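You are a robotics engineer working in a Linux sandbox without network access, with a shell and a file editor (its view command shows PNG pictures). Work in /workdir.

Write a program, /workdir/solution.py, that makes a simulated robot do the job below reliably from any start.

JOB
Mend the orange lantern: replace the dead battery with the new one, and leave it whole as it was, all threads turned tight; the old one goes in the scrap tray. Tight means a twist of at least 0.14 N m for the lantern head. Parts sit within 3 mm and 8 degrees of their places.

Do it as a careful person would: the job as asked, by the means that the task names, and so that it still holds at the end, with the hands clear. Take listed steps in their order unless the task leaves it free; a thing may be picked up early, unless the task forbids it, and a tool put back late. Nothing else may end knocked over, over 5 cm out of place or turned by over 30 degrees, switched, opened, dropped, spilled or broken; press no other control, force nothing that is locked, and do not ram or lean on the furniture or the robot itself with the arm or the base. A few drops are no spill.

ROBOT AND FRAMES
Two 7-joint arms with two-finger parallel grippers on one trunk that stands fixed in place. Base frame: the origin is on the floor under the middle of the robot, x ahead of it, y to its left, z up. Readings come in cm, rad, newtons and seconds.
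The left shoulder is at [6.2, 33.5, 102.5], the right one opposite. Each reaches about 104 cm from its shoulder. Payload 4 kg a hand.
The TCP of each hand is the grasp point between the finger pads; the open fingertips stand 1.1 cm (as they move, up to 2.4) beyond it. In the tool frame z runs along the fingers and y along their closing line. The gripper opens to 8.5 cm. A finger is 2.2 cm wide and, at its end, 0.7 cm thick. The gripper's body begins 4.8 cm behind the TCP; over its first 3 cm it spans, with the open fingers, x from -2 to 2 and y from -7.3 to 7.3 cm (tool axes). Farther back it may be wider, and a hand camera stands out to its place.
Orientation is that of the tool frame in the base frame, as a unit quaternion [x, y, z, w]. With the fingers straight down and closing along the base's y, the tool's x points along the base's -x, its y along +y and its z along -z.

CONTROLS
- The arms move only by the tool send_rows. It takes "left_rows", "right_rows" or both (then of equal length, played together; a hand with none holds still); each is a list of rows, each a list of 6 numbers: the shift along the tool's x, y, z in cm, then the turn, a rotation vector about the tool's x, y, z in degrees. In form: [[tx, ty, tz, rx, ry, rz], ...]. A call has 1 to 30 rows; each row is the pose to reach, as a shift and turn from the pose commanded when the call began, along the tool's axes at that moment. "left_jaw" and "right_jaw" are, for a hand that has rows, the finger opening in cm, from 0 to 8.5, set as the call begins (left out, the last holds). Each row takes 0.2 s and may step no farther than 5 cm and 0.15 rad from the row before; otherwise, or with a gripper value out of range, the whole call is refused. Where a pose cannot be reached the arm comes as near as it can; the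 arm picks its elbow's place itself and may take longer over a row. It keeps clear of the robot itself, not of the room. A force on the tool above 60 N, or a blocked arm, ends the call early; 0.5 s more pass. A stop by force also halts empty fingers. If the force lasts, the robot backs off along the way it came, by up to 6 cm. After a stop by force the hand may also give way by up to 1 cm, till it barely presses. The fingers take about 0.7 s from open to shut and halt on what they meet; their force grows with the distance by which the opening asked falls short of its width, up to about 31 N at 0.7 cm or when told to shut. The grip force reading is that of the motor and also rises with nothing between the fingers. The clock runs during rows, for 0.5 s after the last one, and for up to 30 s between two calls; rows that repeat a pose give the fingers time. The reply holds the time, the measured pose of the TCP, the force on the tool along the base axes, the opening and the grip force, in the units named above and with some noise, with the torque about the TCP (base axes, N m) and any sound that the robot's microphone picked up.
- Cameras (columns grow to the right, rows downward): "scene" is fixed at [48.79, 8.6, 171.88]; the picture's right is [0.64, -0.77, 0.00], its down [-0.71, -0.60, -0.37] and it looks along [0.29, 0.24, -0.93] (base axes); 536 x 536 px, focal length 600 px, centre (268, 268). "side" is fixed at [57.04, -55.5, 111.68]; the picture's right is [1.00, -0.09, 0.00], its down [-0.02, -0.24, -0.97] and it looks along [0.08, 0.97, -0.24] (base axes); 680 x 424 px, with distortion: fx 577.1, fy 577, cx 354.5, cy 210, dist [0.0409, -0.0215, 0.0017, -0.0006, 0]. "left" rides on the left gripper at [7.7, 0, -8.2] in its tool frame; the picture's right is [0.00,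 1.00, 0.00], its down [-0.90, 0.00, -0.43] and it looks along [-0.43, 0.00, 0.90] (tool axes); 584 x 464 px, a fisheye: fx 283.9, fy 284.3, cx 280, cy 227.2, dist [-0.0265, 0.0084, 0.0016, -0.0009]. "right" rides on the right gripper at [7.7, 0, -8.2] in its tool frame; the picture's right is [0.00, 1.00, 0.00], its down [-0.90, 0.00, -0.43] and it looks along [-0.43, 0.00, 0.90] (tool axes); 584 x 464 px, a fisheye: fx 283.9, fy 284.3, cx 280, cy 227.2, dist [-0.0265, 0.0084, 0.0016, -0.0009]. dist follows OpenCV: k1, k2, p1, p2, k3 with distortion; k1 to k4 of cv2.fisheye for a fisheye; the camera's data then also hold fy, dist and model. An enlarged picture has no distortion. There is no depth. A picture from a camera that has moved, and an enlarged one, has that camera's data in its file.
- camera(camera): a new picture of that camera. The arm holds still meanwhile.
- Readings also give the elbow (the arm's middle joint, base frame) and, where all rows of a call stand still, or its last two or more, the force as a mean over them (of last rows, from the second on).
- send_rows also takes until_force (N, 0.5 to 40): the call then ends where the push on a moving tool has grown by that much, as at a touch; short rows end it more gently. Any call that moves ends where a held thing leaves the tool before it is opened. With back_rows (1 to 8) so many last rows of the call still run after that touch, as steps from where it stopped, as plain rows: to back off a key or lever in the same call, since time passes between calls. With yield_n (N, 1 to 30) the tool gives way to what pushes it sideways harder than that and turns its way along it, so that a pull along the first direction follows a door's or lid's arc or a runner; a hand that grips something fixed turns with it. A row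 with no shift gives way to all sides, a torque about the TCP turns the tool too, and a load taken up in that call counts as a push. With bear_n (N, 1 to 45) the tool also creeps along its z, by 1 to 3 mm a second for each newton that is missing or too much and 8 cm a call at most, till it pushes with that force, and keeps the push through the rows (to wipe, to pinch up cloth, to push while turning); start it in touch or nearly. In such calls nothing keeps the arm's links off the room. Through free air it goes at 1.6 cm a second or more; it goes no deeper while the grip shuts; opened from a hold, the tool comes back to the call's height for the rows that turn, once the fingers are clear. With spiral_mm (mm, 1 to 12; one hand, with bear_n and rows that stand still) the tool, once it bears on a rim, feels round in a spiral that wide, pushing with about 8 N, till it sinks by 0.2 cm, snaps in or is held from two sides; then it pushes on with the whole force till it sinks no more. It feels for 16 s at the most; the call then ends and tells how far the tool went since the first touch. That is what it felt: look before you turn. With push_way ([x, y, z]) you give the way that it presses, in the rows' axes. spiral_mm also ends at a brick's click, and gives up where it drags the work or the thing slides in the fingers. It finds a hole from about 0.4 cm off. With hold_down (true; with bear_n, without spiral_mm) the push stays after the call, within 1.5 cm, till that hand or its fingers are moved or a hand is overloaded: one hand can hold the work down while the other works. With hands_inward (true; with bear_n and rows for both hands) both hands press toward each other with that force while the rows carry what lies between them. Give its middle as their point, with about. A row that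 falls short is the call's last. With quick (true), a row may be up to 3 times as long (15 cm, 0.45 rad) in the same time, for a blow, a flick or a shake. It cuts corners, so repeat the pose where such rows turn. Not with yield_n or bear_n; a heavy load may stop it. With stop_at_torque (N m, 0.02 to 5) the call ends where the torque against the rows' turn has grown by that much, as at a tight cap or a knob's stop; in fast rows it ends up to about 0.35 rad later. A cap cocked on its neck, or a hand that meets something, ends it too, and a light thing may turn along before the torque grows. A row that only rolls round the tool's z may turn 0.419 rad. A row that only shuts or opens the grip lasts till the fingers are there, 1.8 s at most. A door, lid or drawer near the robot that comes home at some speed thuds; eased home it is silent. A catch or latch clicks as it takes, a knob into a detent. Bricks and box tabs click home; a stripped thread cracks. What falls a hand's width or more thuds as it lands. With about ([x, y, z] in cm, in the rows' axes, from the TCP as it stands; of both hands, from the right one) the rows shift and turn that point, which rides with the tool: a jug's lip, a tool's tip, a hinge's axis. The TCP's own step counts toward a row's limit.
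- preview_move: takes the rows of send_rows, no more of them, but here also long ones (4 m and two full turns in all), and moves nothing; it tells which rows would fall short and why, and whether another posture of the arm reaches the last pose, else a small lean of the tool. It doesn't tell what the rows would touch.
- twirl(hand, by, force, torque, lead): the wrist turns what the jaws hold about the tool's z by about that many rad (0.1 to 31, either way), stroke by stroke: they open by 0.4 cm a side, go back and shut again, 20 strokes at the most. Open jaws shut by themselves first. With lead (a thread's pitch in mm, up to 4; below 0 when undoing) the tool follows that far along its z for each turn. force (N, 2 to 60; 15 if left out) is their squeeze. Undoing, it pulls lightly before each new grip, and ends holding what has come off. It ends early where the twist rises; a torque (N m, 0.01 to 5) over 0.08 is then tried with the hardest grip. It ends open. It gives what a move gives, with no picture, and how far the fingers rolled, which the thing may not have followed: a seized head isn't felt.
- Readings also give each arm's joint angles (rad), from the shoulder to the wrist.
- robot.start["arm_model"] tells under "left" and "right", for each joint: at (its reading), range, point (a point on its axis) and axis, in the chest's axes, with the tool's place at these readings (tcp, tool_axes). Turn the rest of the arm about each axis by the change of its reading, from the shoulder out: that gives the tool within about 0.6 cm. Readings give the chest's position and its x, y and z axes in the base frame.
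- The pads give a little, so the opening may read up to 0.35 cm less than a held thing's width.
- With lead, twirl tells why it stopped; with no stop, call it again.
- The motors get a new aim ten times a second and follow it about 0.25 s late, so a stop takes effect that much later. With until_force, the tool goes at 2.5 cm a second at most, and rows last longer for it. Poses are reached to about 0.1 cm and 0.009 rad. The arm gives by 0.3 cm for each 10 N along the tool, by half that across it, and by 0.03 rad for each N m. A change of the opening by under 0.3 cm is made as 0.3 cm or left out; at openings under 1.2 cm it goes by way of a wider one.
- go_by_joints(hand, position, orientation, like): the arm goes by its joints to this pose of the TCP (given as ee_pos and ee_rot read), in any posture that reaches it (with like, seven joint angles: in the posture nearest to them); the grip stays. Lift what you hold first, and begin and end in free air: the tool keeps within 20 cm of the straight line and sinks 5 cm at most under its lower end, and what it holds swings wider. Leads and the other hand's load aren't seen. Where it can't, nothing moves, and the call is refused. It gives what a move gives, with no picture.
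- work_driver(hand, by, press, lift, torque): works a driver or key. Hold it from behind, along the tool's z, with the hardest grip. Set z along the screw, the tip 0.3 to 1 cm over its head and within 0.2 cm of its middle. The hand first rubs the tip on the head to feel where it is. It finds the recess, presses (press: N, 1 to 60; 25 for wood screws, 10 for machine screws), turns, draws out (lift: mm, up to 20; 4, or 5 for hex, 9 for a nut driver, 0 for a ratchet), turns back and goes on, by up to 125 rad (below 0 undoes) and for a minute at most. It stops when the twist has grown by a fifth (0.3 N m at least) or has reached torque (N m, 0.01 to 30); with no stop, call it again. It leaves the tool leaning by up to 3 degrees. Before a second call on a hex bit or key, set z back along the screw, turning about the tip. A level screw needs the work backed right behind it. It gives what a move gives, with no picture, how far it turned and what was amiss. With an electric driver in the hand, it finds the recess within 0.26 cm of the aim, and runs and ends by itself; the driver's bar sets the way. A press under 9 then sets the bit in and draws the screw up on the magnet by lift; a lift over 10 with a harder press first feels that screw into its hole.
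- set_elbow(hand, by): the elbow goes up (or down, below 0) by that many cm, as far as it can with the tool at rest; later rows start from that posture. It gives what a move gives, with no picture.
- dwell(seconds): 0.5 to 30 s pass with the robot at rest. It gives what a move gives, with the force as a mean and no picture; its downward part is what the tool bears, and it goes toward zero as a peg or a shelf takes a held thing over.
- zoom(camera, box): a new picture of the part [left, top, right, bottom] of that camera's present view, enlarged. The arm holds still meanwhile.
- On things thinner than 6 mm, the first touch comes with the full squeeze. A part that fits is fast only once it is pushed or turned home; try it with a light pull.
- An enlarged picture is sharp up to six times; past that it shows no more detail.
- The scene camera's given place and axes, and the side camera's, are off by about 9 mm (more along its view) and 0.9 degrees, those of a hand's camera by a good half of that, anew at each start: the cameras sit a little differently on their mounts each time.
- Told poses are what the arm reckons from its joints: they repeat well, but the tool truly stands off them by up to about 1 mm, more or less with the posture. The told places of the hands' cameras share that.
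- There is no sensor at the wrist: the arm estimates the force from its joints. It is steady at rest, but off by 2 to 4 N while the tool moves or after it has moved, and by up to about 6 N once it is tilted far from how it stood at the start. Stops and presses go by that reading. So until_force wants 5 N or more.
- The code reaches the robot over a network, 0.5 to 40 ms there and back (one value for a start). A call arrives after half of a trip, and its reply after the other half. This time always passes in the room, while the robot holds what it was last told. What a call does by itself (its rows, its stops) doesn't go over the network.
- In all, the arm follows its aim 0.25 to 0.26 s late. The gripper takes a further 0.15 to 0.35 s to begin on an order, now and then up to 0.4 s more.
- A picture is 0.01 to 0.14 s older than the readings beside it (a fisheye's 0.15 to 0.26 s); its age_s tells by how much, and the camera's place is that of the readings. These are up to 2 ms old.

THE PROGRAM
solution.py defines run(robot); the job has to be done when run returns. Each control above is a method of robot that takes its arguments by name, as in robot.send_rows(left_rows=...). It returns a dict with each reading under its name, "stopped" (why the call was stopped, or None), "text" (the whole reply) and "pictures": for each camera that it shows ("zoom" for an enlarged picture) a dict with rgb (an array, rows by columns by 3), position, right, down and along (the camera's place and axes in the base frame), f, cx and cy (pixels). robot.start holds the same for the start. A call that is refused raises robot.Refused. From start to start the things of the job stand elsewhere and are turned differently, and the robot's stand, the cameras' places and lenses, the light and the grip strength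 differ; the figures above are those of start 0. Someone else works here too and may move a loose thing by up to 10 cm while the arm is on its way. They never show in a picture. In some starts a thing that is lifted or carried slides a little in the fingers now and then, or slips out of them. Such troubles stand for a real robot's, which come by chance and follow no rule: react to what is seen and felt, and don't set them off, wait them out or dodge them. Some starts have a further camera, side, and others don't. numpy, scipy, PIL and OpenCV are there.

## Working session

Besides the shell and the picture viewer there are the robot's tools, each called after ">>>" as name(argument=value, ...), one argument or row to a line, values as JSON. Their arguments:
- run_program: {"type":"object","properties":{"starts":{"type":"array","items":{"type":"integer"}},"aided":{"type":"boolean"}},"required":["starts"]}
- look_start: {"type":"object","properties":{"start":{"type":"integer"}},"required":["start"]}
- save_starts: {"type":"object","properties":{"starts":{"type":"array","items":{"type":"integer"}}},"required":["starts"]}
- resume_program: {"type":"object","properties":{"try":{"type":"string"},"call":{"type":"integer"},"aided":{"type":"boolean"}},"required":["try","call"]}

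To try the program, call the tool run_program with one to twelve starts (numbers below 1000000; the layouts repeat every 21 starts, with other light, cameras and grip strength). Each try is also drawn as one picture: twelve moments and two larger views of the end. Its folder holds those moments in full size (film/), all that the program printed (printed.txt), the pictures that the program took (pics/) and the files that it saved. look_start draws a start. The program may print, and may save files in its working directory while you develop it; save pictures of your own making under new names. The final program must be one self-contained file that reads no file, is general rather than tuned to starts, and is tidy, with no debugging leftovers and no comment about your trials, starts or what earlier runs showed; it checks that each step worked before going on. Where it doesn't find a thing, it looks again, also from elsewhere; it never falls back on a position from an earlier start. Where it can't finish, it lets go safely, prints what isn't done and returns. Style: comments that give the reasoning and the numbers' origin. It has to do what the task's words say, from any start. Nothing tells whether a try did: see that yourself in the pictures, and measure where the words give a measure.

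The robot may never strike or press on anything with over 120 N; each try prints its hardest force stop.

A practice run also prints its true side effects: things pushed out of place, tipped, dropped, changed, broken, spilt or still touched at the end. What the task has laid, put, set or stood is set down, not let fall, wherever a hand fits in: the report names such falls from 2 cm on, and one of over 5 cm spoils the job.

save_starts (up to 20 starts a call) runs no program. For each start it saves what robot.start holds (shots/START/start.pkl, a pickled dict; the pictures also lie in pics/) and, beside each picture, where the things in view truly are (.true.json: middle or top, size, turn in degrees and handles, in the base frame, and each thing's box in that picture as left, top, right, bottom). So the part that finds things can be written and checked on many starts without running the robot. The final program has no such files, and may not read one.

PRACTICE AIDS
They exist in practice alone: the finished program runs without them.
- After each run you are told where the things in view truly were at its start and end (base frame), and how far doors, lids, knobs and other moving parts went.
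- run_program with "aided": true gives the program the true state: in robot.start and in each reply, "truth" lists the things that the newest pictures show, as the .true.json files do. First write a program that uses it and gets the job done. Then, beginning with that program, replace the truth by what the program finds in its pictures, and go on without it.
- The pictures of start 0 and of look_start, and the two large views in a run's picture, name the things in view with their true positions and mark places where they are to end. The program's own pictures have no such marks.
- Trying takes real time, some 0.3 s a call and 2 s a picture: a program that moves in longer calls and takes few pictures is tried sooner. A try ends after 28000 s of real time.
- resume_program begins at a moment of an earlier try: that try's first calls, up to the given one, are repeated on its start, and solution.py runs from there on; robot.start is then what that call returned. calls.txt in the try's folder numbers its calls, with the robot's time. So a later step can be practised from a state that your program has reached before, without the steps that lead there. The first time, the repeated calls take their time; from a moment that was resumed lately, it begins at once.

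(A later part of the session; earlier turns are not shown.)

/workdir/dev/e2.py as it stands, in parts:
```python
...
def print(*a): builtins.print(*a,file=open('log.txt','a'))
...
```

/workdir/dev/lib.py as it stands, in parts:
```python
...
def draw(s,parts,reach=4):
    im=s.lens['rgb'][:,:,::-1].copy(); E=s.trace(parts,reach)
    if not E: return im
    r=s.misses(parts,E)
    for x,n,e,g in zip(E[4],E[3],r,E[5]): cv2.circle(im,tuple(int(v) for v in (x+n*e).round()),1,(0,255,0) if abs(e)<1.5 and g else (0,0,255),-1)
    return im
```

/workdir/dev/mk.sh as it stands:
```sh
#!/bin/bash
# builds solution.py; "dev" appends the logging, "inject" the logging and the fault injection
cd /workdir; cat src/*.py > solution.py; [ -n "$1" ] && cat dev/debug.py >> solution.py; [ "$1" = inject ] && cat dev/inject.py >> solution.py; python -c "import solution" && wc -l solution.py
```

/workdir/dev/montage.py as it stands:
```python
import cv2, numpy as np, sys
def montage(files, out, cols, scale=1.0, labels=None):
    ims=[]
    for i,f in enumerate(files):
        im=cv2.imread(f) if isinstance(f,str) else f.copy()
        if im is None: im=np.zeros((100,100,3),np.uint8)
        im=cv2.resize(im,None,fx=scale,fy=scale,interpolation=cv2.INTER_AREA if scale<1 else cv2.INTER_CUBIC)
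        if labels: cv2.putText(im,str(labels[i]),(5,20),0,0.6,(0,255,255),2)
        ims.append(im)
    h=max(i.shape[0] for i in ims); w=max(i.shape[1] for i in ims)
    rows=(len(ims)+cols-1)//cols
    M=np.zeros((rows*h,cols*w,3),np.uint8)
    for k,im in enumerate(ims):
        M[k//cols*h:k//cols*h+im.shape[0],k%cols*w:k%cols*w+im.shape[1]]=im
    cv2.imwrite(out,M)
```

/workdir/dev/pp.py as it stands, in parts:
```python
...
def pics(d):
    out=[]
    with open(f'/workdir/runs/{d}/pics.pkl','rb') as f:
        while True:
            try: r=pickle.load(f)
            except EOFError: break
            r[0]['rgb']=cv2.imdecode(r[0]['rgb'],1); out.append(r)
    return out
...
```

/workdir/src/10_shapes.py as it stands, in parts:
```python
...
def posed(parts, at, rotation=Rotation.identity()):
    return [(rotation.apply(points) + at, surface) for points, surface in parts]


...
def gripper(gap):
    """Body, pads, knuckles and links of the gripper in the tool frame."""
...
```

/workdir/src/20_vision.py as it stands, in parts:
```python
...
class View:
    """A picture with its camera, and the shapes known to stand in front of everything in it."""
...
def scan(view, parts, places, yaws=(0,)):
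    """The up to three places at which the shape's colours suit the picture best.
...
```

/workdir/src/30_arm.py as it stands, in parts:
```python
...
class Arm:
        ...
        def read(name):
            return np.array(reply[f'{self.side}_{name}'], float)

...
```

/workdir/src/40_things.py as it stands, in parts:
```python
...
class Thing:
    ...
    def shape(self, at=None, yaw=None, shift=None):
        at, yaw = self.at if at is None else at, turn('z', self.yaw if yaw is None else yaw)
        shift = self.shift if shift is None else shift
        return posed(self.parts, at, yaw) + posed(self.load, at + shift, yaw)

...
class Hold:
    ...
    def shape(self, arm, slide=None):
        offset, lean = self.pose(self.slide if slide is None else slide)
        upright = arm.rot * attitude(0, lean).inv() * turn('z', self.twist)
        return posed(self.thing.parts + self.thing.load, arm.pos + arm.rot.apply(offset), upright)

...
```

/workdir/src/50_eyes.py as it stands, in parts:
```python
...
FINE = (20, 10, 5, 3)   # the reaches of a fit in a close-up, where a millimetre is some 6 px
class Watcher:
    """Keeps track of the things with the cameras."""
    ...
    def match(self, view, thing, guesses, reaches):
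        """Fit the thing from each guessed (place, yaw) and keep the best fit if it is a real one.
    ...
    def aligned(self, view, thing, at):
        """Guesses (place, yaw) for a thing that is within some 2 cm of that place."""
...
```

```bash
cd /workdir; cat src/60_hands.py; cat dev/inject.py dev/debug.py
```

```text
# ---------------------------------------------------------------------------------------------
# Handling

SPARE = 1.8     # by how much the fingers open wider than a thing
FAR = 69.5      # from the shoulder, as far as the upright hand can lift the head over the stack
# The hand camera's underside and the wrist, in the tool frame.
BULK = np.vstack([block((5.5, 7.7, 10), (-2.2, 0, 2.2), (-6,)), drum((5, -12), (5.5, -16))[::5]])


class Handler(Watcher):
    """Picks things up and puts them down."""

    def grip_point(self, thing, at, yaw, lean=0.0):
        """The TCP for gripping the thing there: the pads' lowest corner is at its tip height, and
        their last centimetre on its axis."""
        length, tilt = finger_length(thing.width), math.radians(lean)
        height = thing.tip + length * math.cos(tilt) + 1.1 * abs(math.sin(tilt))
        return at + height * UP - attitude(yaw, lean).apply([0, 0, length - 0.6]) * [1, 1, 0]

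    def clearance(self, thing, at, yaw, lean, room):
        """The least distance of the opened gripper from its neighbours when it is round the thing
        there, or what the arm has to spare in that pose if that is less."""
        tcp, points = self.grip_point(thing, at, yaw, lean), [BULK]
        for corners, _ in gripper(thing.width + SPARE):
            points += [corners, (corners + corners[::-1][np.arange(8) ^ 5]) / 2]
        points = tcp + attitude(yaw, lean).apply(np.vstack(points))
        over = points[:, 2] - self.bench.height
        # Nothing unknown on the bench near the job is higher than the duster's 5 cm.
        least = np.maximum(self.bench.lookup(room, points), over - 5).min()
        for other in self.standing(thing, self.lantern if thing in self.inside else None):
            beside = np.hypot(*(points - other.at)[:, :2].T) - other.radius
            least = min(least, np.maximum(beside, over - other.height).min())
        return min(least, REACH - self.arm.stretch(tcp + 5 * UP, yaw, lean)) if lean else least

    def free_yaw(self, thing, at, wish, lean=0.0, step=10):
        """The tool's yaw, in steps from the wish, at which the gripper has room to work there."""
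        middle = self.arm.outward(at)
        yaws = [yaw for yaw in wish + np.arange(-360, 361, step) if abs(yaw - middle) < ROLL - 10]
        own = self.lantern if thing in self.inside else thing
        room = self.bench.room(self.standing(own), [own] if own.at is not None else [])
        return max(yaws, key=lambda yaw: min(1.5, self.clearance(thing, at, yaw, lean, room))
                   - abs(yaw - wish) / 300)

    def free_spot(self, thing, near):
        """A bare place for the thing, well in reach and with room for the gripper."""
        bench = self.bench
        self.wide()
        self.overview()
        # More than 5.5 of room is of no use to the gripper. Tall things are given 3 more.
        own = [thing] if thing in self.standing() else []
        score = np.minimum(bench.room(self.standing(thing), own), 5.5)
        for other in self.standing(thing, self.tray):
            score = np.minimum(score, np.hypot(bench.x - other.at[0], bench.y - other.at[1]) - 6)
        away = np.hypot(bench.x - self.arm.shoulder[0], bench.y - self.arm.shoulder[1])
        score[(away < 42) | (away > FAR)] = -9
        way = np.hypot(bench.x - near[0], bench.y - near[1])
        best = np.unravel_index(np.argmax(score - 0.03 * way), score.shape)
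        if score[best] < thing.radius - 0.5:
            raise GiveUp(f'there is no room on the bench for the {thing.name}')
        return bench.points()[best]

    def place_of(self, thing):
        if thing in self.inside:
            return self.lantern.at + self.lantern.shift + thing.seat * UP, self.lantern.yaw
        return thing.at, thing.yaw

    def take(self, thing, yaw, lean):
        """Go down round the thing and shut the fingers on it. False if it isn't felt there."""
        arm = self.arm
        at, thing_yaw = self.place_of(thing)
        tcp = self.grip_point(thing, at, yaw, lean)
        if apart(tcp, arm.pos) > 0.2:
            arm.go(np.r_[tcp[:2], arm.pos[2]], yaw, lean)
        if arm.go(tcp, yaw, lean, step=0.5, rest=1, until_force=TOUCH + 3):
            arm.settle(tcp)
            arm.jaw(0)
            if abs(arm.gap - thing.width) < 0.4:
                # The fingers square a battery, and leave a round thing turned as it is.
                twist = nearest(0, thing_yaw - yaw, 180) if thing.period else thing_yaw - yaw
                self.hold = Hold(thing, at, arm, lean, twist)
                self.check_hold(fresh=True)
                return True
        self.let_go(thing)
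        return False

    def grip(self, thing, choose_yaw, lean=0.0):
        """Find the thing, on the lantern or on the bench, and grip it. It is measured once more
        from just over it, as it may have been moved while the hand was on its way."""
        arm, opening = self.arm, thing.width + SPARE
        for _ in range(5):
            base = self.lantern if thing in self.inside else thing
            try:
                self.find(base, choose_yaw, opening)
            except GiveUp:
                if base not in self.toppled:
                    raise
                self.stand_up(base)
                continue
            yaw = choose_yaw()
            tcp = self.grip_point(thing, self.place_of(thing)[0], yaw, lean)
            if base is thing and not lean and arm.stretch(tcp + 2 * UP) > REACH + 0.3:
                self.bring_near(thing)
                continue
            arm.go(arm.within_reach(np.r_[tcp[:2], arm.pos[2]], yaw, lean), yaw, lean, jaw=opening)
            arm.go(tcp + (thing.height - thing.tip + 1) * UP, yaw, lean, rest=2)
            if self.measure(base) and self.take(thing, yaw, lean):
                return
        raise GiveUp(f"the {thing.name} couldn't be gripped")

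    def pick(self, thing, wish=None, lean=0.0):
        """Grip the thing with the tool's yaw as near to the wish as there is room, and lift it."""
        def choose_yaw():
            at, yaw = self.place_of(thing)
            aim = self.arm.outward(at) if wish is None else wish
            if thing.period:
                return self.free_yaw(thing, at, nearest(yaw, aim, 180), lean, 180)
            return self.free_yaw(thing, at, aim, lean)

        self.grip(thing, choose_yaw, lean)
        self.lift()

    def bring_near(self, thing):
        """Move a thing that the upright hand can't reach to a nearer place, with the hand leaning."""
        arm = self.arm
        yaw = arm.outward(thing.at)
        if thing.period:
            yaw = nearest(thing.yaw, yaw, 180)
        lifted = self.grip_point(thing, thing.at, yaw) + 3 * UP
        self.pick(thing, yaw, arm.least_lean(lifted, yaw, range(10, 46)))
        self.park()

    def stand_up(self, battery):
        """Stand a toppled battery up: grip it from its top end with the hand leaning by 50 degrees,
        and set it down with the hand leaning by 40 the other way.

        The leaning hand needs room, so the battery is first laid where there is some."""
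        arm, lying = self.arm, self.toppled[battery]
        lying.at, battery.at = battery.at, None
        for _ in range(2):
            self.pick(lying)
            at = self.free_spot(lying, arm.pos)
            middle = arm.outward(at)
            yaw = nearest(self.free_yaw(lying, at, middle, 50) - self.hold.twist, middle)
            if not self.set_down(at, np.clip(yaw, middle - ROLL, middle + ROLL)):
                self.park()
            elif abs(yaw - middle) < ROLL + 10:
                break
        self.grip(lying, lambda: nearest(lying.yaw, arm.outward(lying.at)), 50)
        # From here on it counts as standing, but gripped across its wide side, near its middle.
        across = Thing(battery.name, battery.parts, 180, lying.width, 2.2)
        underside = lying.at + turn('z', arm.yaw).apply([-3.05, 0, 1.09])
        self.hold = Hold(across, underside, arm, -40, 90)
        self.check_hold(fresh=True)
        self.lift()
        self.park()
        battery.at, battery.yaw = across.at, across.yaw

    def lift(self):
        """Raise the load clear of the lantern and of the other things, and see that it came along."""
        arm, thing = self.arm, self.hold.thing
        top = arm.pos + (self.bench.height + thing.carried - self.hold.place(arm)[2]) * UP
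        if thing in self.inside:
            self.inside.remove(thing)
            thing.at = self.lantern.at
            self.dress()
            arm.go(top - 0.9 * UP, step=0.5)
        else:
            arm.go(arm.pos + UP, step=0.5)
        self.still_holding()
        arm.go(arm.within_reach(top, arm.yaw, arm.lean), step=1.5, rest=2)
        self.check_hold()

    def carry(self, at, yaw):
        """Bring the load, upright and at its height, over that place."""
        arm = self.arm
        tcp = self.hold.tcp(np.r_[at[:2], self.bench.height + self.hold.thing.carried], yaw)
        arm.go(arm.within_reach(tcp, yaw, self.hold.lean), yaw, self.hold.lean, 1.5, rest=2)
        self.check_hold()

    def descend(self, at, yaw):
        """Bring the load down to that place in the air. False if it touches something first."""
        free = self.arm.go(self.hold.tcp(at, yaw), yaw, self.hold.lean, 0.5, rest=1, until_force=TOUCH + 3)
        self.check_hold()
        return free

    def lower(self, at, yaw):
        """Lower the load till it bears, at most 1.5 under that place; returns its height over it."""
        self.arm.go(self.hold.tcp(at - 1.5 * UP, yaw), yaw, self.hold.lean, 0.25, until_force=TOUCH)
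        self.still_holding()
        return self.hold.place(self.arm)[2] - at[2]

    def let_go(self, thing):
        """Open the fingers and draw them up off the thing."""
        arm, self.hold = self.arm, None
        arm.jaw(thing.width + SPARE)
        arm.go(arm.pos + (thing.height - thing.tip + 1.2) * UP, step=1.5)

    def set_down(self, at, yaw):
        """Stand the load at that place. False, and still holding it, if something is in the way."""
        thing = self.hold.thing
        self.carry(at, yaw)
        # A touch is tried twice, for once may be the reading's noise.
        if (not self.descend(at + 1.2 * UP, yaw) and not self.descend(at + 1.2 * UP, yaw)
                or self.lower(at, yaw) > 0.5 and self.lower(at, yaw) > 0.5):
            self.lift()
            return False
        thing.at = np.r_[self.hold.place(self.arm)[:2], at[2]]
        thing.yaw = self.arm.yaw + self.hold.twist
        self.let_go(thing)
        return True

    def park(self):
        """Stand the load on a bare part of the bench."""
        thing = self.hold.thing
        for _ in range(3):
            at = self.free_spot(thing, self.arm.pos)
            if self.set_down(at, self.free_yaw(thing, at, self.arm.yaw, self.hold.lean)):
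                return
            self.bench.bare &= np.hypot(self.bench.x - at[0], self.bench.y - at[1]) > thing.radius
        raise GiveUp(f"the {thing.name} couldn't be set down")

    def fit_in(self, choose_yaw, rise=0.0, slack=0.7):
        """Put the load on the lantern, where it comes to rest rise over its seat, and keep hold.

        There is only half a millimetre of play and no chamfer, so where the load stays more than
        slack too high it has caught on a rim, and is felt in with a small spiral."""
        arm, lantern, thing = self.arm, self.lantern, self.hold.thing
        for _ in range(4):
            self.find(lantern, choose_yaw)
            yaw, seat = choose_yaw(), lantern.at + (thing.seat + rise) * UP
            over = lantern.at + (thing.rim + 0.6) * UP
            self.carry(over, yaw)
            self.descend(over, yaw)
            offset = self.body_offset()
            if offset is not None and np.linalg.norm(offset) < 0.5:
                arm.go(self.hold.tcp(over, yaw), yaw, self.hold.lean)
                arm.settle(self.hold.tcp(over, yaw))
                short = self.lower(seat, yaw)
                for _ in range(2):      # the head may catch on the stack first and then on the neck
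                    if short > slack:
                        arm.rows([STILL] * 3, bear_n=9, spiral_mm=3,
                                 push_way=arm.rot.inv().apply(-UP).tolist())
                        self.still_holding()
                        short = self.hold.place(arm)[2] - seat[2]
                    if short > slack:
                        short = self.lower(np.r_[self.hold.place(arm)[:2], seat[2]], yaw)
                if -1.3 < short <= slack:
                    self.inside.append(thing)
                    self.dress(rise)
                    return
            arm.go(self.hold.tcp(np.r_[self.hold.place(arm)[:2], over[2]], arm.yaw), step=0.5)
        raise GiveUp(f"the {thing.name} won't go into its place")

    def put_down_here(self):
        """Lower whatever is between the fingers straight down till it bears, and let go."""
        arm, thing = self.arm, self.hold.thing
        if arm.gap > 1.5 and thing not in self.inside:
            lowest = self.grip_point(thing, self.bench.height * UP, arm.yaw, arm.lean)[2] - 0.3
            arm.go(np.r_[arm.pos[:2], lowest], step=0.4, until_force=TOUCH)
        thing.at = np.r_[arm.pos[:2], self.bench.height]
        self.let_go(thing)


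# ---- dev fault injection (not part of the final program)
def _drop(j, height=None):
    a = j.arm
    if height is not None:
        a.go(a.pos + (j.bench.height + height - j.hold.place(a)[2]) * UP, step=1)
    log('INJECT drop', j.hold.thing.name, j.hold.place(a)); a.jaw(a.gap + 0.5); a.jaw(0); j.still_holding()
def _hook(name, thing, nth, act, before=False):
    f = getattr(Job, name); c = [0]
    def g(self, *a, **k):
        def fire():
            if self.hold and self.hold.thing is getattr(self, thing):
                c[0] += 1
                if c[0] == nth: act(self)
        if before: fire()
        r = f(self, *a, **k)
        if not before: fire()
        return r
    setattr(Job, name, g)
def _twist(j): j.hold.twist += 24; log('INJECT twist')
def _far():
    global FAR
    f = Job.draw_near
    def g(self):
        global FAR
        FAR = apart(self.lantern.at, self.arm.shoulder) - 3
        try: f(self)
        finally: FAR = 69.5
    Job.draw_near = g
_PLAN = {
    0: lambda: _hook('lift', 'new', 1, _drop),
    3: lambda: _hook('carry', 'dead', 1, _drop, True),
    7: lambda: _hook('lift', 'new', 1, lambda j: _drop(j, 4), True),
    4: lambda: _hook('lift', 'new', 1, lambda j: _drop(j, 5), True),
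    8: lambda: _hook('lift', 'new', 1, lambda j: _drop(j, 6), True),
    11: lambda: _hook('lift', 'new', 1, lambda j: _drop(j, 7), True),
}
_LAY = {0:(68.7,36.7),1:(65,28),2:(65.1,32.5),3:(68.8,33.3),4:(66.8,-22.3),5:(62.1,30.5),6:(72.2,30.5),7:(62,33.9),8:(64.4,38.1),9:(69.3,-24.6),10:(63.8,34),11:(74.7,28.4),12:(74.5,-16.5),13:(61.4,31.8)}
_run2 = run
def run(robot):
    c = [t for t in robot.start['truth'] if t['name'] == 'lantern body'][0]['centre']
    k = min(_LAY, key=lambda k: apart(_LAY[k], c)); log('layout', k)
    if k in _PLAN: _PLAN[k]()
    _run2(robot)


# ---- dev logging (not part of the final program)
import builtins, pickle, traceback
np.set_printoptions(precision=2, suppress=True, linewidth=200)
_L = dict(depth=0, n=0, truth={}, t=0.0, data=[], calls=0)
def log(*a): builtins.print(f"{_L['t']:6.1f} c{_L['calls']:<3d}" + ' ' * _L['depth'], *a, file=open('log.txt', 'a'))
def _fmt(v):
    if isinstance(v, Thing): return v.name[:8]
    if isinstance(v, (float, np.floating)): return f'{v:.2f}'
    if isinstance(v, np.ndarray): return str(v)
    if isinstance(v, (View, list)) or callable(v): return '.'
    return str(v)
_NAMES = {'lantern': 'lantern body', 'head': 'lantern head', 'new battery': 'new battery', 'dead battery': 'dead battery', 'scrap tray': 'scrap tray inside'}
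def _true(th):
    t = _L['truth'].get(_NAMES.get(th.name, 'contact cap'))
    return '' if not t or th.at is None else f" err{np.array(t.get('centre', t.get('top')))[:2] - th.at[:2]} tyaw {t['yaw']}"
def _held(j):
    t = _L['truth'].get(_NAMES.get(j.hold.thing.name, 'contact cap'))
    h = {'head': 3.62, 'new battery': 3.1, 'dead battery': 3.1}.get(j.hold.thing.name, 1.1)
    return '' if not t else f"T{np.array(t['centre']) - h * UP - j.hold.place(j.arm)}"
def _wrap(cls, name):
    f = getattr(cls, name)
    def g(self, *a, **k):
        quiet = name in ('match', 'switch_bearing', 'lower', 'free_yaw', 'free_spot', 'comes_off', 'check_hold', 'unload', 'body_offset', 'descend', 'in_tray')
        if not quiet: log(name, *[_fmt(v) for v in a])
        _L['depth'] += 1
        try: r = f(self, *a, **k)
        except Exception as e:
            log('!!', name, type(e).__name__, *[_fmt(v) for v in e.args]); raise
        finally: _L['depth'] -= 1
        if name == 'match': th = a[1]; log('match', _fmt(th), len(a[2]), f'q={r:.2f}', th.at, f'yaw {th.yaw:.1f}', th.shift if th.load else '', _true(th), 'pic', _L['n'] - 1)
        elif name == 'switch_bearing': log('switch', _fmt(r), 'yaw', _fmt(self.arm.yaw), _true(self.lantern), 'pic', _L['n'] - 1)
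        elif name == 'calibrate': log('mount', r, self.mount[:3], np.degrees(self.mount[3:]), 'bench', _fmt(self.bench.height), _true(self.lantern))
        elif name == 'check_hold':
            h = self.hold; new = _L.pop('fit', None)
            log('hold', 'ref' if k.get('fresh') else 'SLID' if new else 'same', *([h.misfit if k.get('fresh') else h.slide, _fmt(new[1])] if new else []), 'gap', self.arm.gap, _held(self), 'pic', _L['n'] - 1)
        elif name == 'unload': log('unload', _L['last'])
        elif name in ('lower', 'free_spot', 'comes_off', 'take', 'body_offset', 'in_tray') or name == 'descend' and not r: log(name, '->', _fmt(r), *(['gap', self.arm.gap, self.hold.offset] if name == 'take' and r else []))
        return r
    setattr(cls, name, g)
for _c in (Watcher, Handler, Job):
    for _n, _f in list(vars(_c).items()):
        if callable(_f) and _n not in ('__init__', 'dress', 'standing', 'view', 'wide', 'overview', 'close_up', 'spot', 'travel', 'still_holding', 'hover', 'grip_point', 'clearance', 'place_of', 'measure', 'seated', 'work', 'aligned'): _wrap(_c, _n)
_fit = fit
def fit(views, model, guess, spread, reaches):
    r = _fit(views, model, guess, spread, reaches)
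    if len(guess) in (3, 21): log('  fit', r[0][:4], f'{r[1]:.2f}')
    if len(guess) == 4 and np.allclose(guess, _L['job'].hold.slide + _L['job'].hold.misfit): _L['fit'] = r
    return r
class _Robot:
    def __init__(s, r): s.r, s.start, s.Refused = r, r.start, r.Refused; s.see(r.start)
    def see(s, r):
        for t in r.get('truth') or []: _L['truth'][t['name']] = t
    def __getattr__(s, n):
        def g(**k):
            r = getattr(s.r, n)(**k); s.see(r); _L['calls'] += 1; j = _L['job']
            if 'time' in r:
                _L['t'] = r['time']; side = j.arm.side
                if 'bear_n' in k: _L['last'] = f"F{r[side + '_force']} T{r[side + '_torque']} z{r[side + '_ee_pos'][2]}"
                if 'bear_n' in k and k['bear_n'] == FIRM: log('  bear', _L['last'])
                if r['stopped'] and 'as much as was asked' not in r['stopped']: log('  STOP', r['stopped'][:160])
                ex = [l[:150] for l in r['text'].split('\n') if l and not l.startswith(('time', 'left_', 'right_', 'chest', 'left joints', 'right joints', 'stopped'))]
                ex = [l for l in ex if not l.startswith('stops so far')]
                if ex: log('  EXTRA', ex)
            else:
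                for p in r['pictures'].values():
                    a = j.arm; p = dict(p); p['rgb'] = cv2.imencode('.jpg', p['rgb'], [1, 95])[1]
                    pickle.dump((p, a and (a.pos, a.rot, a.gap), j.mount, j.gain, dict(_L['truth'])), open('pics.pkl', 'ab')); _L['n'] += 1
            return r
        return g
_init = Job.__init__
def _i(self, robot): _L['job'] = self; _init(self, robot)
Job.__init__ = _i
_run = run
def run(robot):
    try: _run(_Robot(robot))
    except Exception:
        log(traceback.format_exc()); raise
    log('END', len(_L['job'].to_do))
```

```bash
cd /workdir; cat src/70_job.py
```

```text
# ---------------------------------------------------------------------------------------------
# The job

THREAD = 1080   # the head's turn from where it rests on the thread to its stop
# The foot slips on the bench at 0.018 N m for each newton that presses it down. So 20 N hold the
# body against more than twice the 0.14 N m asked, and 10 N against the running thread.
FIRM, LIGHT = 20, 10


class Job(Handler):
    """The steps of the repair. Each can be begun again after its thing has slipped."""

    def __init__(self, robot):
        super().__init__(robot)
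        self.undone = 0.0       # how far the head has been turned back from its stop
        self.to_do = [('getting at the lantern', self.lantern, self.draw_near),
                      ('taking the head off', self.head, self.take_head_off),
                      ('taking the stack off', self.stack, self.take_stack_off),
                      ('putting the dead battery in the scrap tray', self.dead, self.scrap),
                      ('putting the new battery in', self.new, self.put_battery_in),
                      ('putting the stack back', self.stack, self.put_stack_on),
                      ('screwing the head on tight', self.head, self.screw_head_on)]

    def draw_near(self):
        """Slide a lantern that stands too far off toward the robot, by 4 at the most so that it
        stays in its place. The leaning hand reaches it."""
        arm, bench, lantern = self.arm, self.bench, self.lantern
        if apart(lantern.at, arm.shoulder) < FAR:
            return
        yaw = arm.outward(lantern.at)
        self.grip(lantern, lambda: yaw, 15)
        places = bench.places(lantern.at, 4)
        room = bench.lookup(bench.room(self.standing(lantern), [lantern]), places)
        away = np.hypot(*(places - arm.shoulder)[:, :2].T)
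        to = places[np.argmin(np.maximum(away, FAR - 2) - 9 * np.minimum(room - lantern.radius, 0))]
        self.descend(to + 0.2 * UP, yaw)
        self.lower(to, yaw)
        lantern.at = np.r_[self.hold.place(arm)[:2], to[2]]
        self.let_go(lantern)

    def stroke(self, by, press):
        """Turn the gripped head by that yaw, pressing the foot on the bench meanwhile."""
        arm = self.arm
        arm.rows([STILL] * 5, bear_n=press)
        yaw = arm.yaw
        arm.roll(yaw + by, 9.5, bear_n=press)
        self.undone += arm.yaw - yaw
        self.lantern.shift[2] = TRAVEL * np.clip(self.undone / THREAD, 0, 1)
        self.unload(press)

    def unload(self, press):
        """The arm gives 0.03 cm a newton and would spring down when the fingers open."""
        self.arm.rows([[0, 0, -0.1 - 0.025 * press, 0, 0, 0]])

    def regrip(self, yaw):
        """Open round the head, roll to that yaw, measure the lantern and grip the head again."""
        arm, head = self.arm, self.head
        self.hold = None
        arm.jaw(head.width + SPARE)
        arm.roll(yaw, 19)
        if self.measure(self.lantern):
            at = self.place_of(head)[0]
            arm.go(self.grip_point(head, at, yaw), yaw, 0, 0.5)
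            arm.jaw(0)
            if abs(arm.gap - head.width) < 0.4:
                self.hold = Hold(head, at, arm)
                return
        self.let_go(head)
        self.grip(head, lambda: yaw)

    def comes_off(self):
        """Lift the head by 2 cm and see whether the body stays down; if not, set it down again."""
        arm = self.arm
        level = arm.pos
        arm.go(level + 2 * UP, step=0.4, rest=3)
        self.still_holding()
        offset = self.body_offset((0, 0.8, 1.6, 2))
        if offset is not None and offset[2] < 0.5:
            return True
        arm.go(level, step=0.3, until_force=TOUCH + 3)
        return False

    def take_head_off(self):
        """Turn the head off its thread in strokes as long as the wrist allows, and park it.

        A stroke more than the thread's length makes up for fingers that slip on the tight head."""
        arm, head, lantern = self.arm, self.head, self.lantern
        if head not in self.inside:
            self.pick(head)
            return self.park()
        start, sweep = arm.outward(lantern.at) - ROLL, 285
        self.grip(head, lambda: start)
        for _ in range(10):
            self.stroke(sweep, FIRM if self.undone < sweep / 2 else LIGHT)
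            if self.undone > THREAD + sweep and self.comes_off():
                self.lift()
                return self.park()
            self.regrip(start)
        raise GiveUp("the head doesn't come off its thread")

    def take_stack_off(self):
        """Park the stack. It is round outside, so the yaw of the pocket under it is noted from the
        battery that it uncovers."""
        arm, mounted = self.arm, self.stack in self.inside
        self.pick(self.stack)
        if mounted:
            yaw = arm.yaw
            self.find(self.lantern, lambda: yaw)
            self.hold.twist = self.lantern.yaw - yaw
        self.park()

    def scrap(self):
        """Stand the dead battery in the tray. The hand leans outward, which brings the tray into
        reach and keeps the camera away from what stands behind it."""
        arm, tray, dead = self.arm, self.tray, self.dead

        def outward():
            return arm.outward(tray.at)

        for _ in range(4):
            if self.in_tray():
                return
            top = tray.at + (dead.carried + 7) * UP
            self.pick(dead, lean=arm.least_lean(top, outward(), range(15, 46)))
            self.find(tray, outward)
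            inward = (arm.shoulder - tray.at) * [1, 1, 0] / apart(arm.shoulder, tray.at)
            place = tray.at + inward + 0.4 * UP     # on its floor
            far = arm.stretch(self.hold.tcp(place + 5 * UP, outward()), outward(), self.hold.lean) > REACH
            if far or not self.set_down(place, outward()):
                self.park()
        raise GiveUp("the dead battery couldn't be stood in the tray")

    def seated(self, thing):
        return thing in self.inside and self.lantern.shift[2] < 1

    def put_on(self, thing, wish=None):
        """Put the thing in its place on the lantern, and see that it sits right down."""
        def square():
            middle = self.arm.outward(self.lantern.at)
            yaw = nearest(self.lantern.yaw - self.hold.twist, middle)
            as_it_was = thing is self.stack and abs(yaw - middle) < ROLL - 10
            return yaw if as_it_was else nearest(yaw, middle, 180)

        for _ in range(3):
            if self.seated(thing):
                return
            self.pick(thing, wish)
            self.fit_in(square)
            self.let_go(thing)
            self.locate(thing)
        if not self.seated(thing):
            raise GiveUp(f"the {thing.name} doesn't stay in its place")

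    def put_battery_in(self):
        """Its two terminals are alike, so it fits either way round."""
        self.put_on(self.new)

    def put_stack_on(self):
        """The stack is gripped so that it goes back as it was with the wrist near its middle."""
        arm, lantern, stack = self.arm, self.lantern, self.stack
        self.put_on(stack, nearest(stack.yaw - lantern.yaw + arm.outward(lantern.at),
                                   arm.outward(stack.at)))

    def screw_head_on(self):
        """Run the head down to 40 degrees short of its stop, tighten it and see that it is down."""
        arm, head, lantern = self.arm, self.head, self.lantern

        def start():
            return arm.outward(lantern.at) + ROLL - 10

        if self.seated(head):
            self.grip(head, start)
        else:
            self.pick(head)
            self.fit_in(start, TRAVEL, 0.2)     # caught on the neck's rim it is only 0.35 too high
        self.undone = THREAD
        for count in range(4):
            if count:
                self.regrip(start())
            self.stroke(-(THREAD - 40) / 4, LIGHT)
        self.tighten()
        self.let_go(head)
        self.find(lantern, lambda: arm.yaw)
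        if lantern.shift[2] > TRAVEL / 2:
            raise GiveUp('the head is tight but not right down')

    def tighten(self):
        """Turn on in small steps under the firm press until the body is seen to turn along.

        The switch shows that. It is on one of the battery's wide sides."""
        arm, lantern = self.arm, self.lantern
        switch = lantern.yaw - 90
        middle, misses = arm.outward(lantern.at), 0

        def room(yaw):
            """How far the hand can turn from that yaw with the switch within 45 degrees of the
            camera's bearing, which is the yaw + 180."""
            before = nearest(yaw + 180 - switch, 0)
            return min(before + 45, yaw - middle + 165) if before <= 40 else -before

        for _ in range(12):
            self.regrip(max(middle + np.arange(-160, 166, 2), key=room))
            arm.rows([STILL] * 6, bear_n=FIRM)
            seen = self.switch_bearing()
            if seen is None:
                switch, misses = switch + (90 if misses % 2 else 180), misses + 1
            while seen is not None and room(arm.yaw - 2) > 0:
                switch, yaw = seen, arm.yaw
                arm.rows([STILL] * 2 + [[0, 0, 0, 0, 0, by] for by in (2, 4, 6, 8, 8, 8)], bear_n=FIRM)
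                seen = self.switch_bearing()
                if seen is not None and nearest(switch - seen, 0) > 4.5:    # it reads to 1.5 degrees
                    return self.unload(FIRM)
                if arm.yaw > yaw - 4:
                    break
            self.unload(FIRM)
        raise GiveUp("the head doesn't come tight")

    def work(self):
        self.begin()
        slips = 0
        while self.to_do:
            _, thing, step = self.to_do[0]
            try:
                step()
                self.to_do.pop(0)
            except Lost as loss:
                print(f'Looking again: {loss}.')
                slips += 1
                if slips > 8:
                    raise GiveUp('things keep slipping') from loss
                self.put_down_here()
                if thing is not self.lantern and not (thing is self.dead and self.in_tray()):
                    self.locate(thing)

    def withdraw(self):
        """Set down what is still held and raise the hand clear."""
        if self.hold and self.hold.thing not in self.inside:
            with contextlib.suppress(GiveUp, Lost):
                self.park()
        if self.hold:
            self.put_down_here()
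        if self.arm:
            self.travel(np.r_[self.arm.pos[:2], self.bench.height + SURVEY], self.arm.yaw)


def run(robot):
    job = Job(robot)
    try:
        job.work()
    except (GiveUp, robot.Refused) as trouble:
        print(f'Stopped: {trouble}. Not done: {", ".join(name for name, _, _ in job.to_do)}.')
    job.withdraw()
```

```bash
cd /workdir; dev/mk.sh; cat dev/lib.py dev/pp.py dev/ed.py; cat dev/t16.py; ls runs | tail -20
```

```text
1438 solution.py
import sys,pickle,glob,json,time; sys.path.insert(0,'/workdir/dev')
from montage import montage
for f in sorted(glob.glob('/workdir/src/*.py')): exec(compile(open(f).read(),f,'exec'))
np.set_printoptions(precision=2, suppress=True, linewidth=170)
def load(d): return pickle.load(open(d+'/data.pkl','rb'))
RUNS=[d for d in sorted(glob.glob('/workdir/runs/018*'))+['/workdir/runs/015_start1'] if d[-6:] not in('start4','start9')]
def T(t,n): return np.array(t[n].get('centre',t[n].get('top')),float)
def draw(s,parts,reach=4):
    im=s.lens['rgb'][:,:,::-1].copy(); E=s.trace(parts,reach)
    if not E: return im
    r=s.misses(parts,E)
    for x,n,e,g in zip(E[4],E[3],r,E[5]): cv2.circle(im,tuple(int(v) for v in (x+n*e).round()),1,(0,255,0) if abs(e)<1.5 and g else (0,0,255),-1)
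    return im
import sys,pickle,cv2,numpy as np; sys.path.insert(0,'/workdir/dev')
from montage import montage
def pics(d):
    out=[]
    with open(f'/workdir/runs/{d}/pics.pkl','rb') as f:
        while True:
            try: r=pickle.load(f)
            except EOFError: break
            r[0]['rgb']=cv2.imdecode(r[0]['rgb'],1); out.append(r)
    return out
if __name__=='__main__':
    d,cols,size=sys.argv[1],int(sys.argv[2]),int(sys.argv[3]); ims=[];labs=[];cache={}
    for n in sys.argv[4:]:
        dd=d
        if ':' in n: dd,n=n.split(':'); d=dd
        if dd not in cache: cache[dd]=pics(dd)
        im=cache[dd][int(n)][0]['rgb'][:,:,::-1]; s=size/max(im.shape[:2])
        ims.append(cv2.resize(im,None,fx=s,fy=s,interpolation=cv2.INTER_AREA)); labs.append(f'{dd[-4:]}:{n}')
    montage(ims,'/workdir/dev/m1.png',cols,1.0,labs)
def sub(f,a,b):
    f='/workdir/'+f; s=open(f).read(); assert s.count(a)==1,(f,a,s.count(a)); open(f,'w').write(s.replace(a,b))
def between(f,a,b,new):
    f='/workdir/'+f; s=open(f).read(); i=s.index(a); j=s.index(b,i) if b else len(s); open(f,'w').write(s[:i]+new+s[j:])
exec(open('/workdir/dev/lib.py').read())
from pp import pics
ims=[];labs=[]
for run in sys.argv[1:]:
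    P=pics(run); T={}
    for r in P[:28]:
        for k,v in r[4].items(): T.setdefault(k,v)
    st=pickle.load(open('/workdir/shots/%d/start.pkl'%(int(run.split('start')[1])%21),'rb'))
    maps={}
    for kind in('hand','scene'):
        b=Bench()
        for n,(p,arm,mount,gain,_) in enumerate(P[:28]):
            if p.get('model')=='fisheye' and kind=='hand': b.update(View(p,gain,mount,posed(gripper(arm[2]),arm[0],arm[1])))
            if p['rgb'].shape[0]==536 and kind=='scene': b.update(View(p,white_balance(p)))
        maps[kind]=b.bare
    im=np.dstack([maps['hand']*255,(maps['hand']&maps['scene'])*255,maps['scene']*255]).astype(np.uint8)
    im=cv2.resize(im,None,fx=4,fy=4,interpolation=cv2.INTER_NEAREST)
    def px(p): return (int((p[1]+80)*8+2),int((p[0]-35)*8+2))
    d=T['rag dish']; print(d)
    c=np.array(d['centre']); s=np.array(d['size'])/2
    cs=[c+turn('z',d['yaw']).apply([a*s[0],bb*s[1],0]) for a,bb in((1,1),(1,-1),(-1,-1),(-1,1))]
    cv2.polylines(im,[np.array([px(q) for q in cs])],True,(0,255,0),1)
    L=np.array(T['lantern body']['centre']); sh=np.array([6.2,np.sign(L[1])*33.5])
    for r in(42,67.5): cv2.circle(im,px(sh),int(r*8),(0,200,255),1)
    y0=int((L[1]+80-42)*8); ims.append(im[:,max(0,y0):y0+84*8]); labs.append(run)
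montage(ims,'/workdir/dev/m1.png',2,1.0,labs)
024_start219
024_start220
024_start221
024_start222
024_start223
025_start210
025_start211
025_start212
025_start213
025_start214
025_start215
025_start217
025_start218
025_start219
025_start220
025_start222
025_start223
026_start210
026_start213
026_start217
```

```bash
cd /workdir; grep -n "INJECT" -A45 runs/026_start213/log.txt | cut -c1-170 | head -80
```

```text
96: 201.3 c122   INJECT drop dead battery [80.28 21.86 83.07]
97- 203.9 c124   !! set_down Lost the dead battery has slipped from the fingers
98- 203.9 c124  !! scrap Lost the dead battery has slipped from the fingers
99- 203.9 c124 put_down_here
100- 203.9 c124  let_go dead bat
101- 206.3 c126  find scrap tr .
102- 207.9 c128   match scrap tr 4 q=0.95 [86.24 20.98 73.99] yaw 89.9   err[-0.04  0.02] tyaw -90.0 pic 37
103- 207.9 c129 in_tray -> False
104- 207.9 c129 locate dead bat
105- 210.5 c131  match lantern 1 q=0.73 [69.26 33.26 73.99] yaw 24.7 [ 0.02 -0.03 -0.26]  err[-0.06  0.04] tyaw -155.0 pic 39
106- 210.5 c131  match lantern 1 q=0.96 [69.25 33.26 73.99] yaw 24.8   err[-0.05  0.04] tyaw -155.0 pic 39
107- 210.5 c131  match lantern 1 q=0.50 [69.26 33.26 73.99] yaw 24.8 [ 0.09 -0.03  4.6 ]  err[-0.06  0.04] tyaw -155.0 pic 39
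108- 210.5 c131  match lantern 1 q=0.96 [69.25 33.26 73.99] yaw 24.8   err[-0.05  0.04] tyaw -155.0 pic 39
109- 210.5 c131 scrap
110- 210.5 c131   find scrap tr .
111- 212.9 c133    match scrap tr 4 q=0.95 [86.23 21.   73.99] yaw 89.8   err[-0.03 -0.  ] tyaw -90.0 pic 40
112- 212.9 c134  in_tray -> False
113- 212.9 c134  pick dead bat
114- 212.9 c134   grip dead bat . 23
115- 212.9 c134    find dead bat . 4.00
116- 214.9 c136     match dead bat 4 q=0.00 [79.55 21.99 73.99] yaw 0.0   err[-2.95  0.41] tyaw 36.0 pic 42
117- 214.9 c136     search dead bat
118- 214.9 c137      match dead bat 9 q=0.39 [60.82 26.51 73.99] yaw 87.2   err[15.78 -4.11] tyaw 36.0 pic 43
119- 219.2 c139     match dead bat 4 q=0.00 [60.82 26.51 73.99] yaw 87.2   err[15.78 -4.11] tyaw 36.0 pic 44
120- 219.2 c139     search dead bat
121- 219.2 c140      match dead bat 6 q=0.00 [60.82 26.51 73.99] yaw 87.2   err[15.78 -4.11] tyaw 36.0 pic 45
122- 223.2 c142      match dead bat 9 q=0.40 [53.07 19.35 73.99] yaw 99.1   err[23.53  3.05] tyaw 36.0 pic 46
123- 226.7 c144     match dead bat 4 q=0.52 [52.92 23.84 73.99] yaw 90.1   err[23.68 -1.44] tyaw 36.0 pic 47
124- 229.9 c147    match dead bat 4 q=0.00 [52.92 23.84 73.99] yaw 90.1   err[23.68 -1.44] tyaw 36.0 pic 48
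125- 229.9 c147    find dead bat . 4.00
126- 231.9 c149     match dead bat 4 q=0.00 [52.92 23.84 73.99] yaw 90.1   err[23.68 -1.44] tyaw 36.0 pic 49
127- 231.9 c149     search dead bat
128- 231.9 c150      match dead bat 9 q=0.00 [52.92 23.84 73.99] yaw 90.1   err[23.68 -1.44] tyaw 36.0 pic 50
129- 235.8 c152      match dead bat 9 q=0.00 [52.92 23.84 73.99] yaw 90.1   err[23.68 -1.44] tyaw 36.0 pic 51
130- 240.6 c154      match dead bat 9 q=0.00 [52.92 23.84 73.99] yaw 90.1   err[23.68 -1.44] tyaw 36.0 pic 52
131- 249.2 c157      match dead bat 9 q=0.00 [52.92 23.84 73.99] yaw 90.1   err[23.68 -1.44] tyaw 36.0 pic 53
132- 254.0 c160      match dead bat 9 q=0.00 [52.92 23.84 73.99] yaw 90.1   err[23.68 -1.44] tyaw 36.0 pic 54
133- 254.0 c160     !! find GiveUp the dead battery isn't to be found on the bench
134- 254.0 c160    stand_up dead bat
135- 254.0 c160     pick dead bat
136- 254.0 c160      grip dead bat . 0.00
137- 254.0 c160       find dead bat . 5.30
138- 256.7 c162        match dead bat 7 q=0.00 [52.92 23.84 73.99] yaw 0.0   err[23.68 -1.44] tyaw 36.0 pic 55
139- 256.7 c162        search dead bat
140- 256.7 c163         match dead bat 18 q=0.00 [52.92 23.84 73.99] yaw 0.0   err[23.68 -1.44] tyaw 36.0 pic 56
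141- 259.7 c165         match dead bat 6 q=0.00 [52.92 23.84 73.99] yaw 0.0   err[23.68 -1.44] tyaw 36.0 pic 57
```

```bash
cd /workdir; cat > dev/t17.py <<'EOF'
exec(open('/workdir/dev/lib.py').read())
from pp import pics
class R: pass
run=sys.argv[1]; kind=sys.argv[2]; P=pics(run); ims=[];labs=[]
for n in map(int,sys.argv[3:]):
    p,arm,mount,gain,T=P[n]
    w=Watcher(None); w.bench.height=74
    v=View(p,gain,mount,posed(gripper(arm[2]),arm[0],arm[1]))
    b=getattr(w,kind); ly=w.toppled[b]; t=T[b.name]; c=np.r_[t['centre'][:2],74]
    for th in (b,ly):
        t0=time.time()
        places=w.bench.places(c,15)
        g=[gg for at in scan(v,th.parts,places,range(0,th.period,30)) for gg in w.aligned(v,th,at)]
        q=w.match(v,th,g,(10,6,3,2) if p.get('model')=='fisheye' else FINE)
        print(n,'lying' if th is ly else 'stand',f'{q:.2f}',th.at,th.yaw,'true',t['centre'],t['yaw'],f'{time.time()-t0:.1f}s')
        if th is ly: ims.append(draw(v,th.shape()) if q else v.lens['rgb'][:,:,::-1].copy()); labs.append(str(n))
montage(ims,'/workdir/dev/m1.png',3,1.0,labs)
EOF
python dev/t17.py 026_start213 dead 42 43 45 46 50 51; grep -h "match dead bat\|match new batt" runs/02[34]*/log.txt | awk '{for(i=1;i<=NF;i++) if($i ~ /^q=/) print $(i-3),$(i-1)>4?"wide":"close",substr($i,3,3)}' | sort | uniq -c
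```

```text
42 stand 0.00 None 0.0 true [76.6, 22.4, 75.1] 36.0 0.7s
42 lying 0.42 [76.6  22.37 74.  ] 126.24862288773538 true [76.6, 22.4, 75.1] 36.0 2.0s
43 stand 0.36 [77.16 23.73 74.  ] 34.95574157072851 true [76.6, 22.4, 75.1] 36.0 0.5s
43 lying 0.00 None 0.0 true [76.6, 22.4, 75.1] 36.0 0.9s
45 stand 0.00 None 0.0 true [76.6, 22.4, 75.1] 36.0 0.4s
45 lying 0.44 [76.73 22.34 74.  ] 126.1360323249973 true [76.6, 22.4, 75.1] 36.0 0.9s
46 stand 0.00 None 0.0 true [76.6, 22.4, 75.1] 36.0 0.4s
46 lying 0.00 None 0.0 true [76.6, 22.4, 75.1] 36.0 0.4s
50 stand 0.00 None 0.0 true [76.6, 22.4, 75.1] 36.0 0.3s
50 lying 0.37 [76.73 22.31 74.  ] 126.03137615278098 true [76.6, 22.4, 75.1] 36.0 0.9s
51 stand 0.00 None 0.0 true [76.6, 22.4, 75.1] 36.0 0.3s
51 lying 0.00 None 0.0 true [76.6, 22.4, 75.1] 36.0 0.4sawk: cmd. line:1: {for(i=1;i<=NF;i++) if($i ~ /^q=/) print $(i-3),$(i-1)>4?"wide":"close",substr($i,3,3)}
awk: cmd. line:1:                                                         ^ syntax error
```

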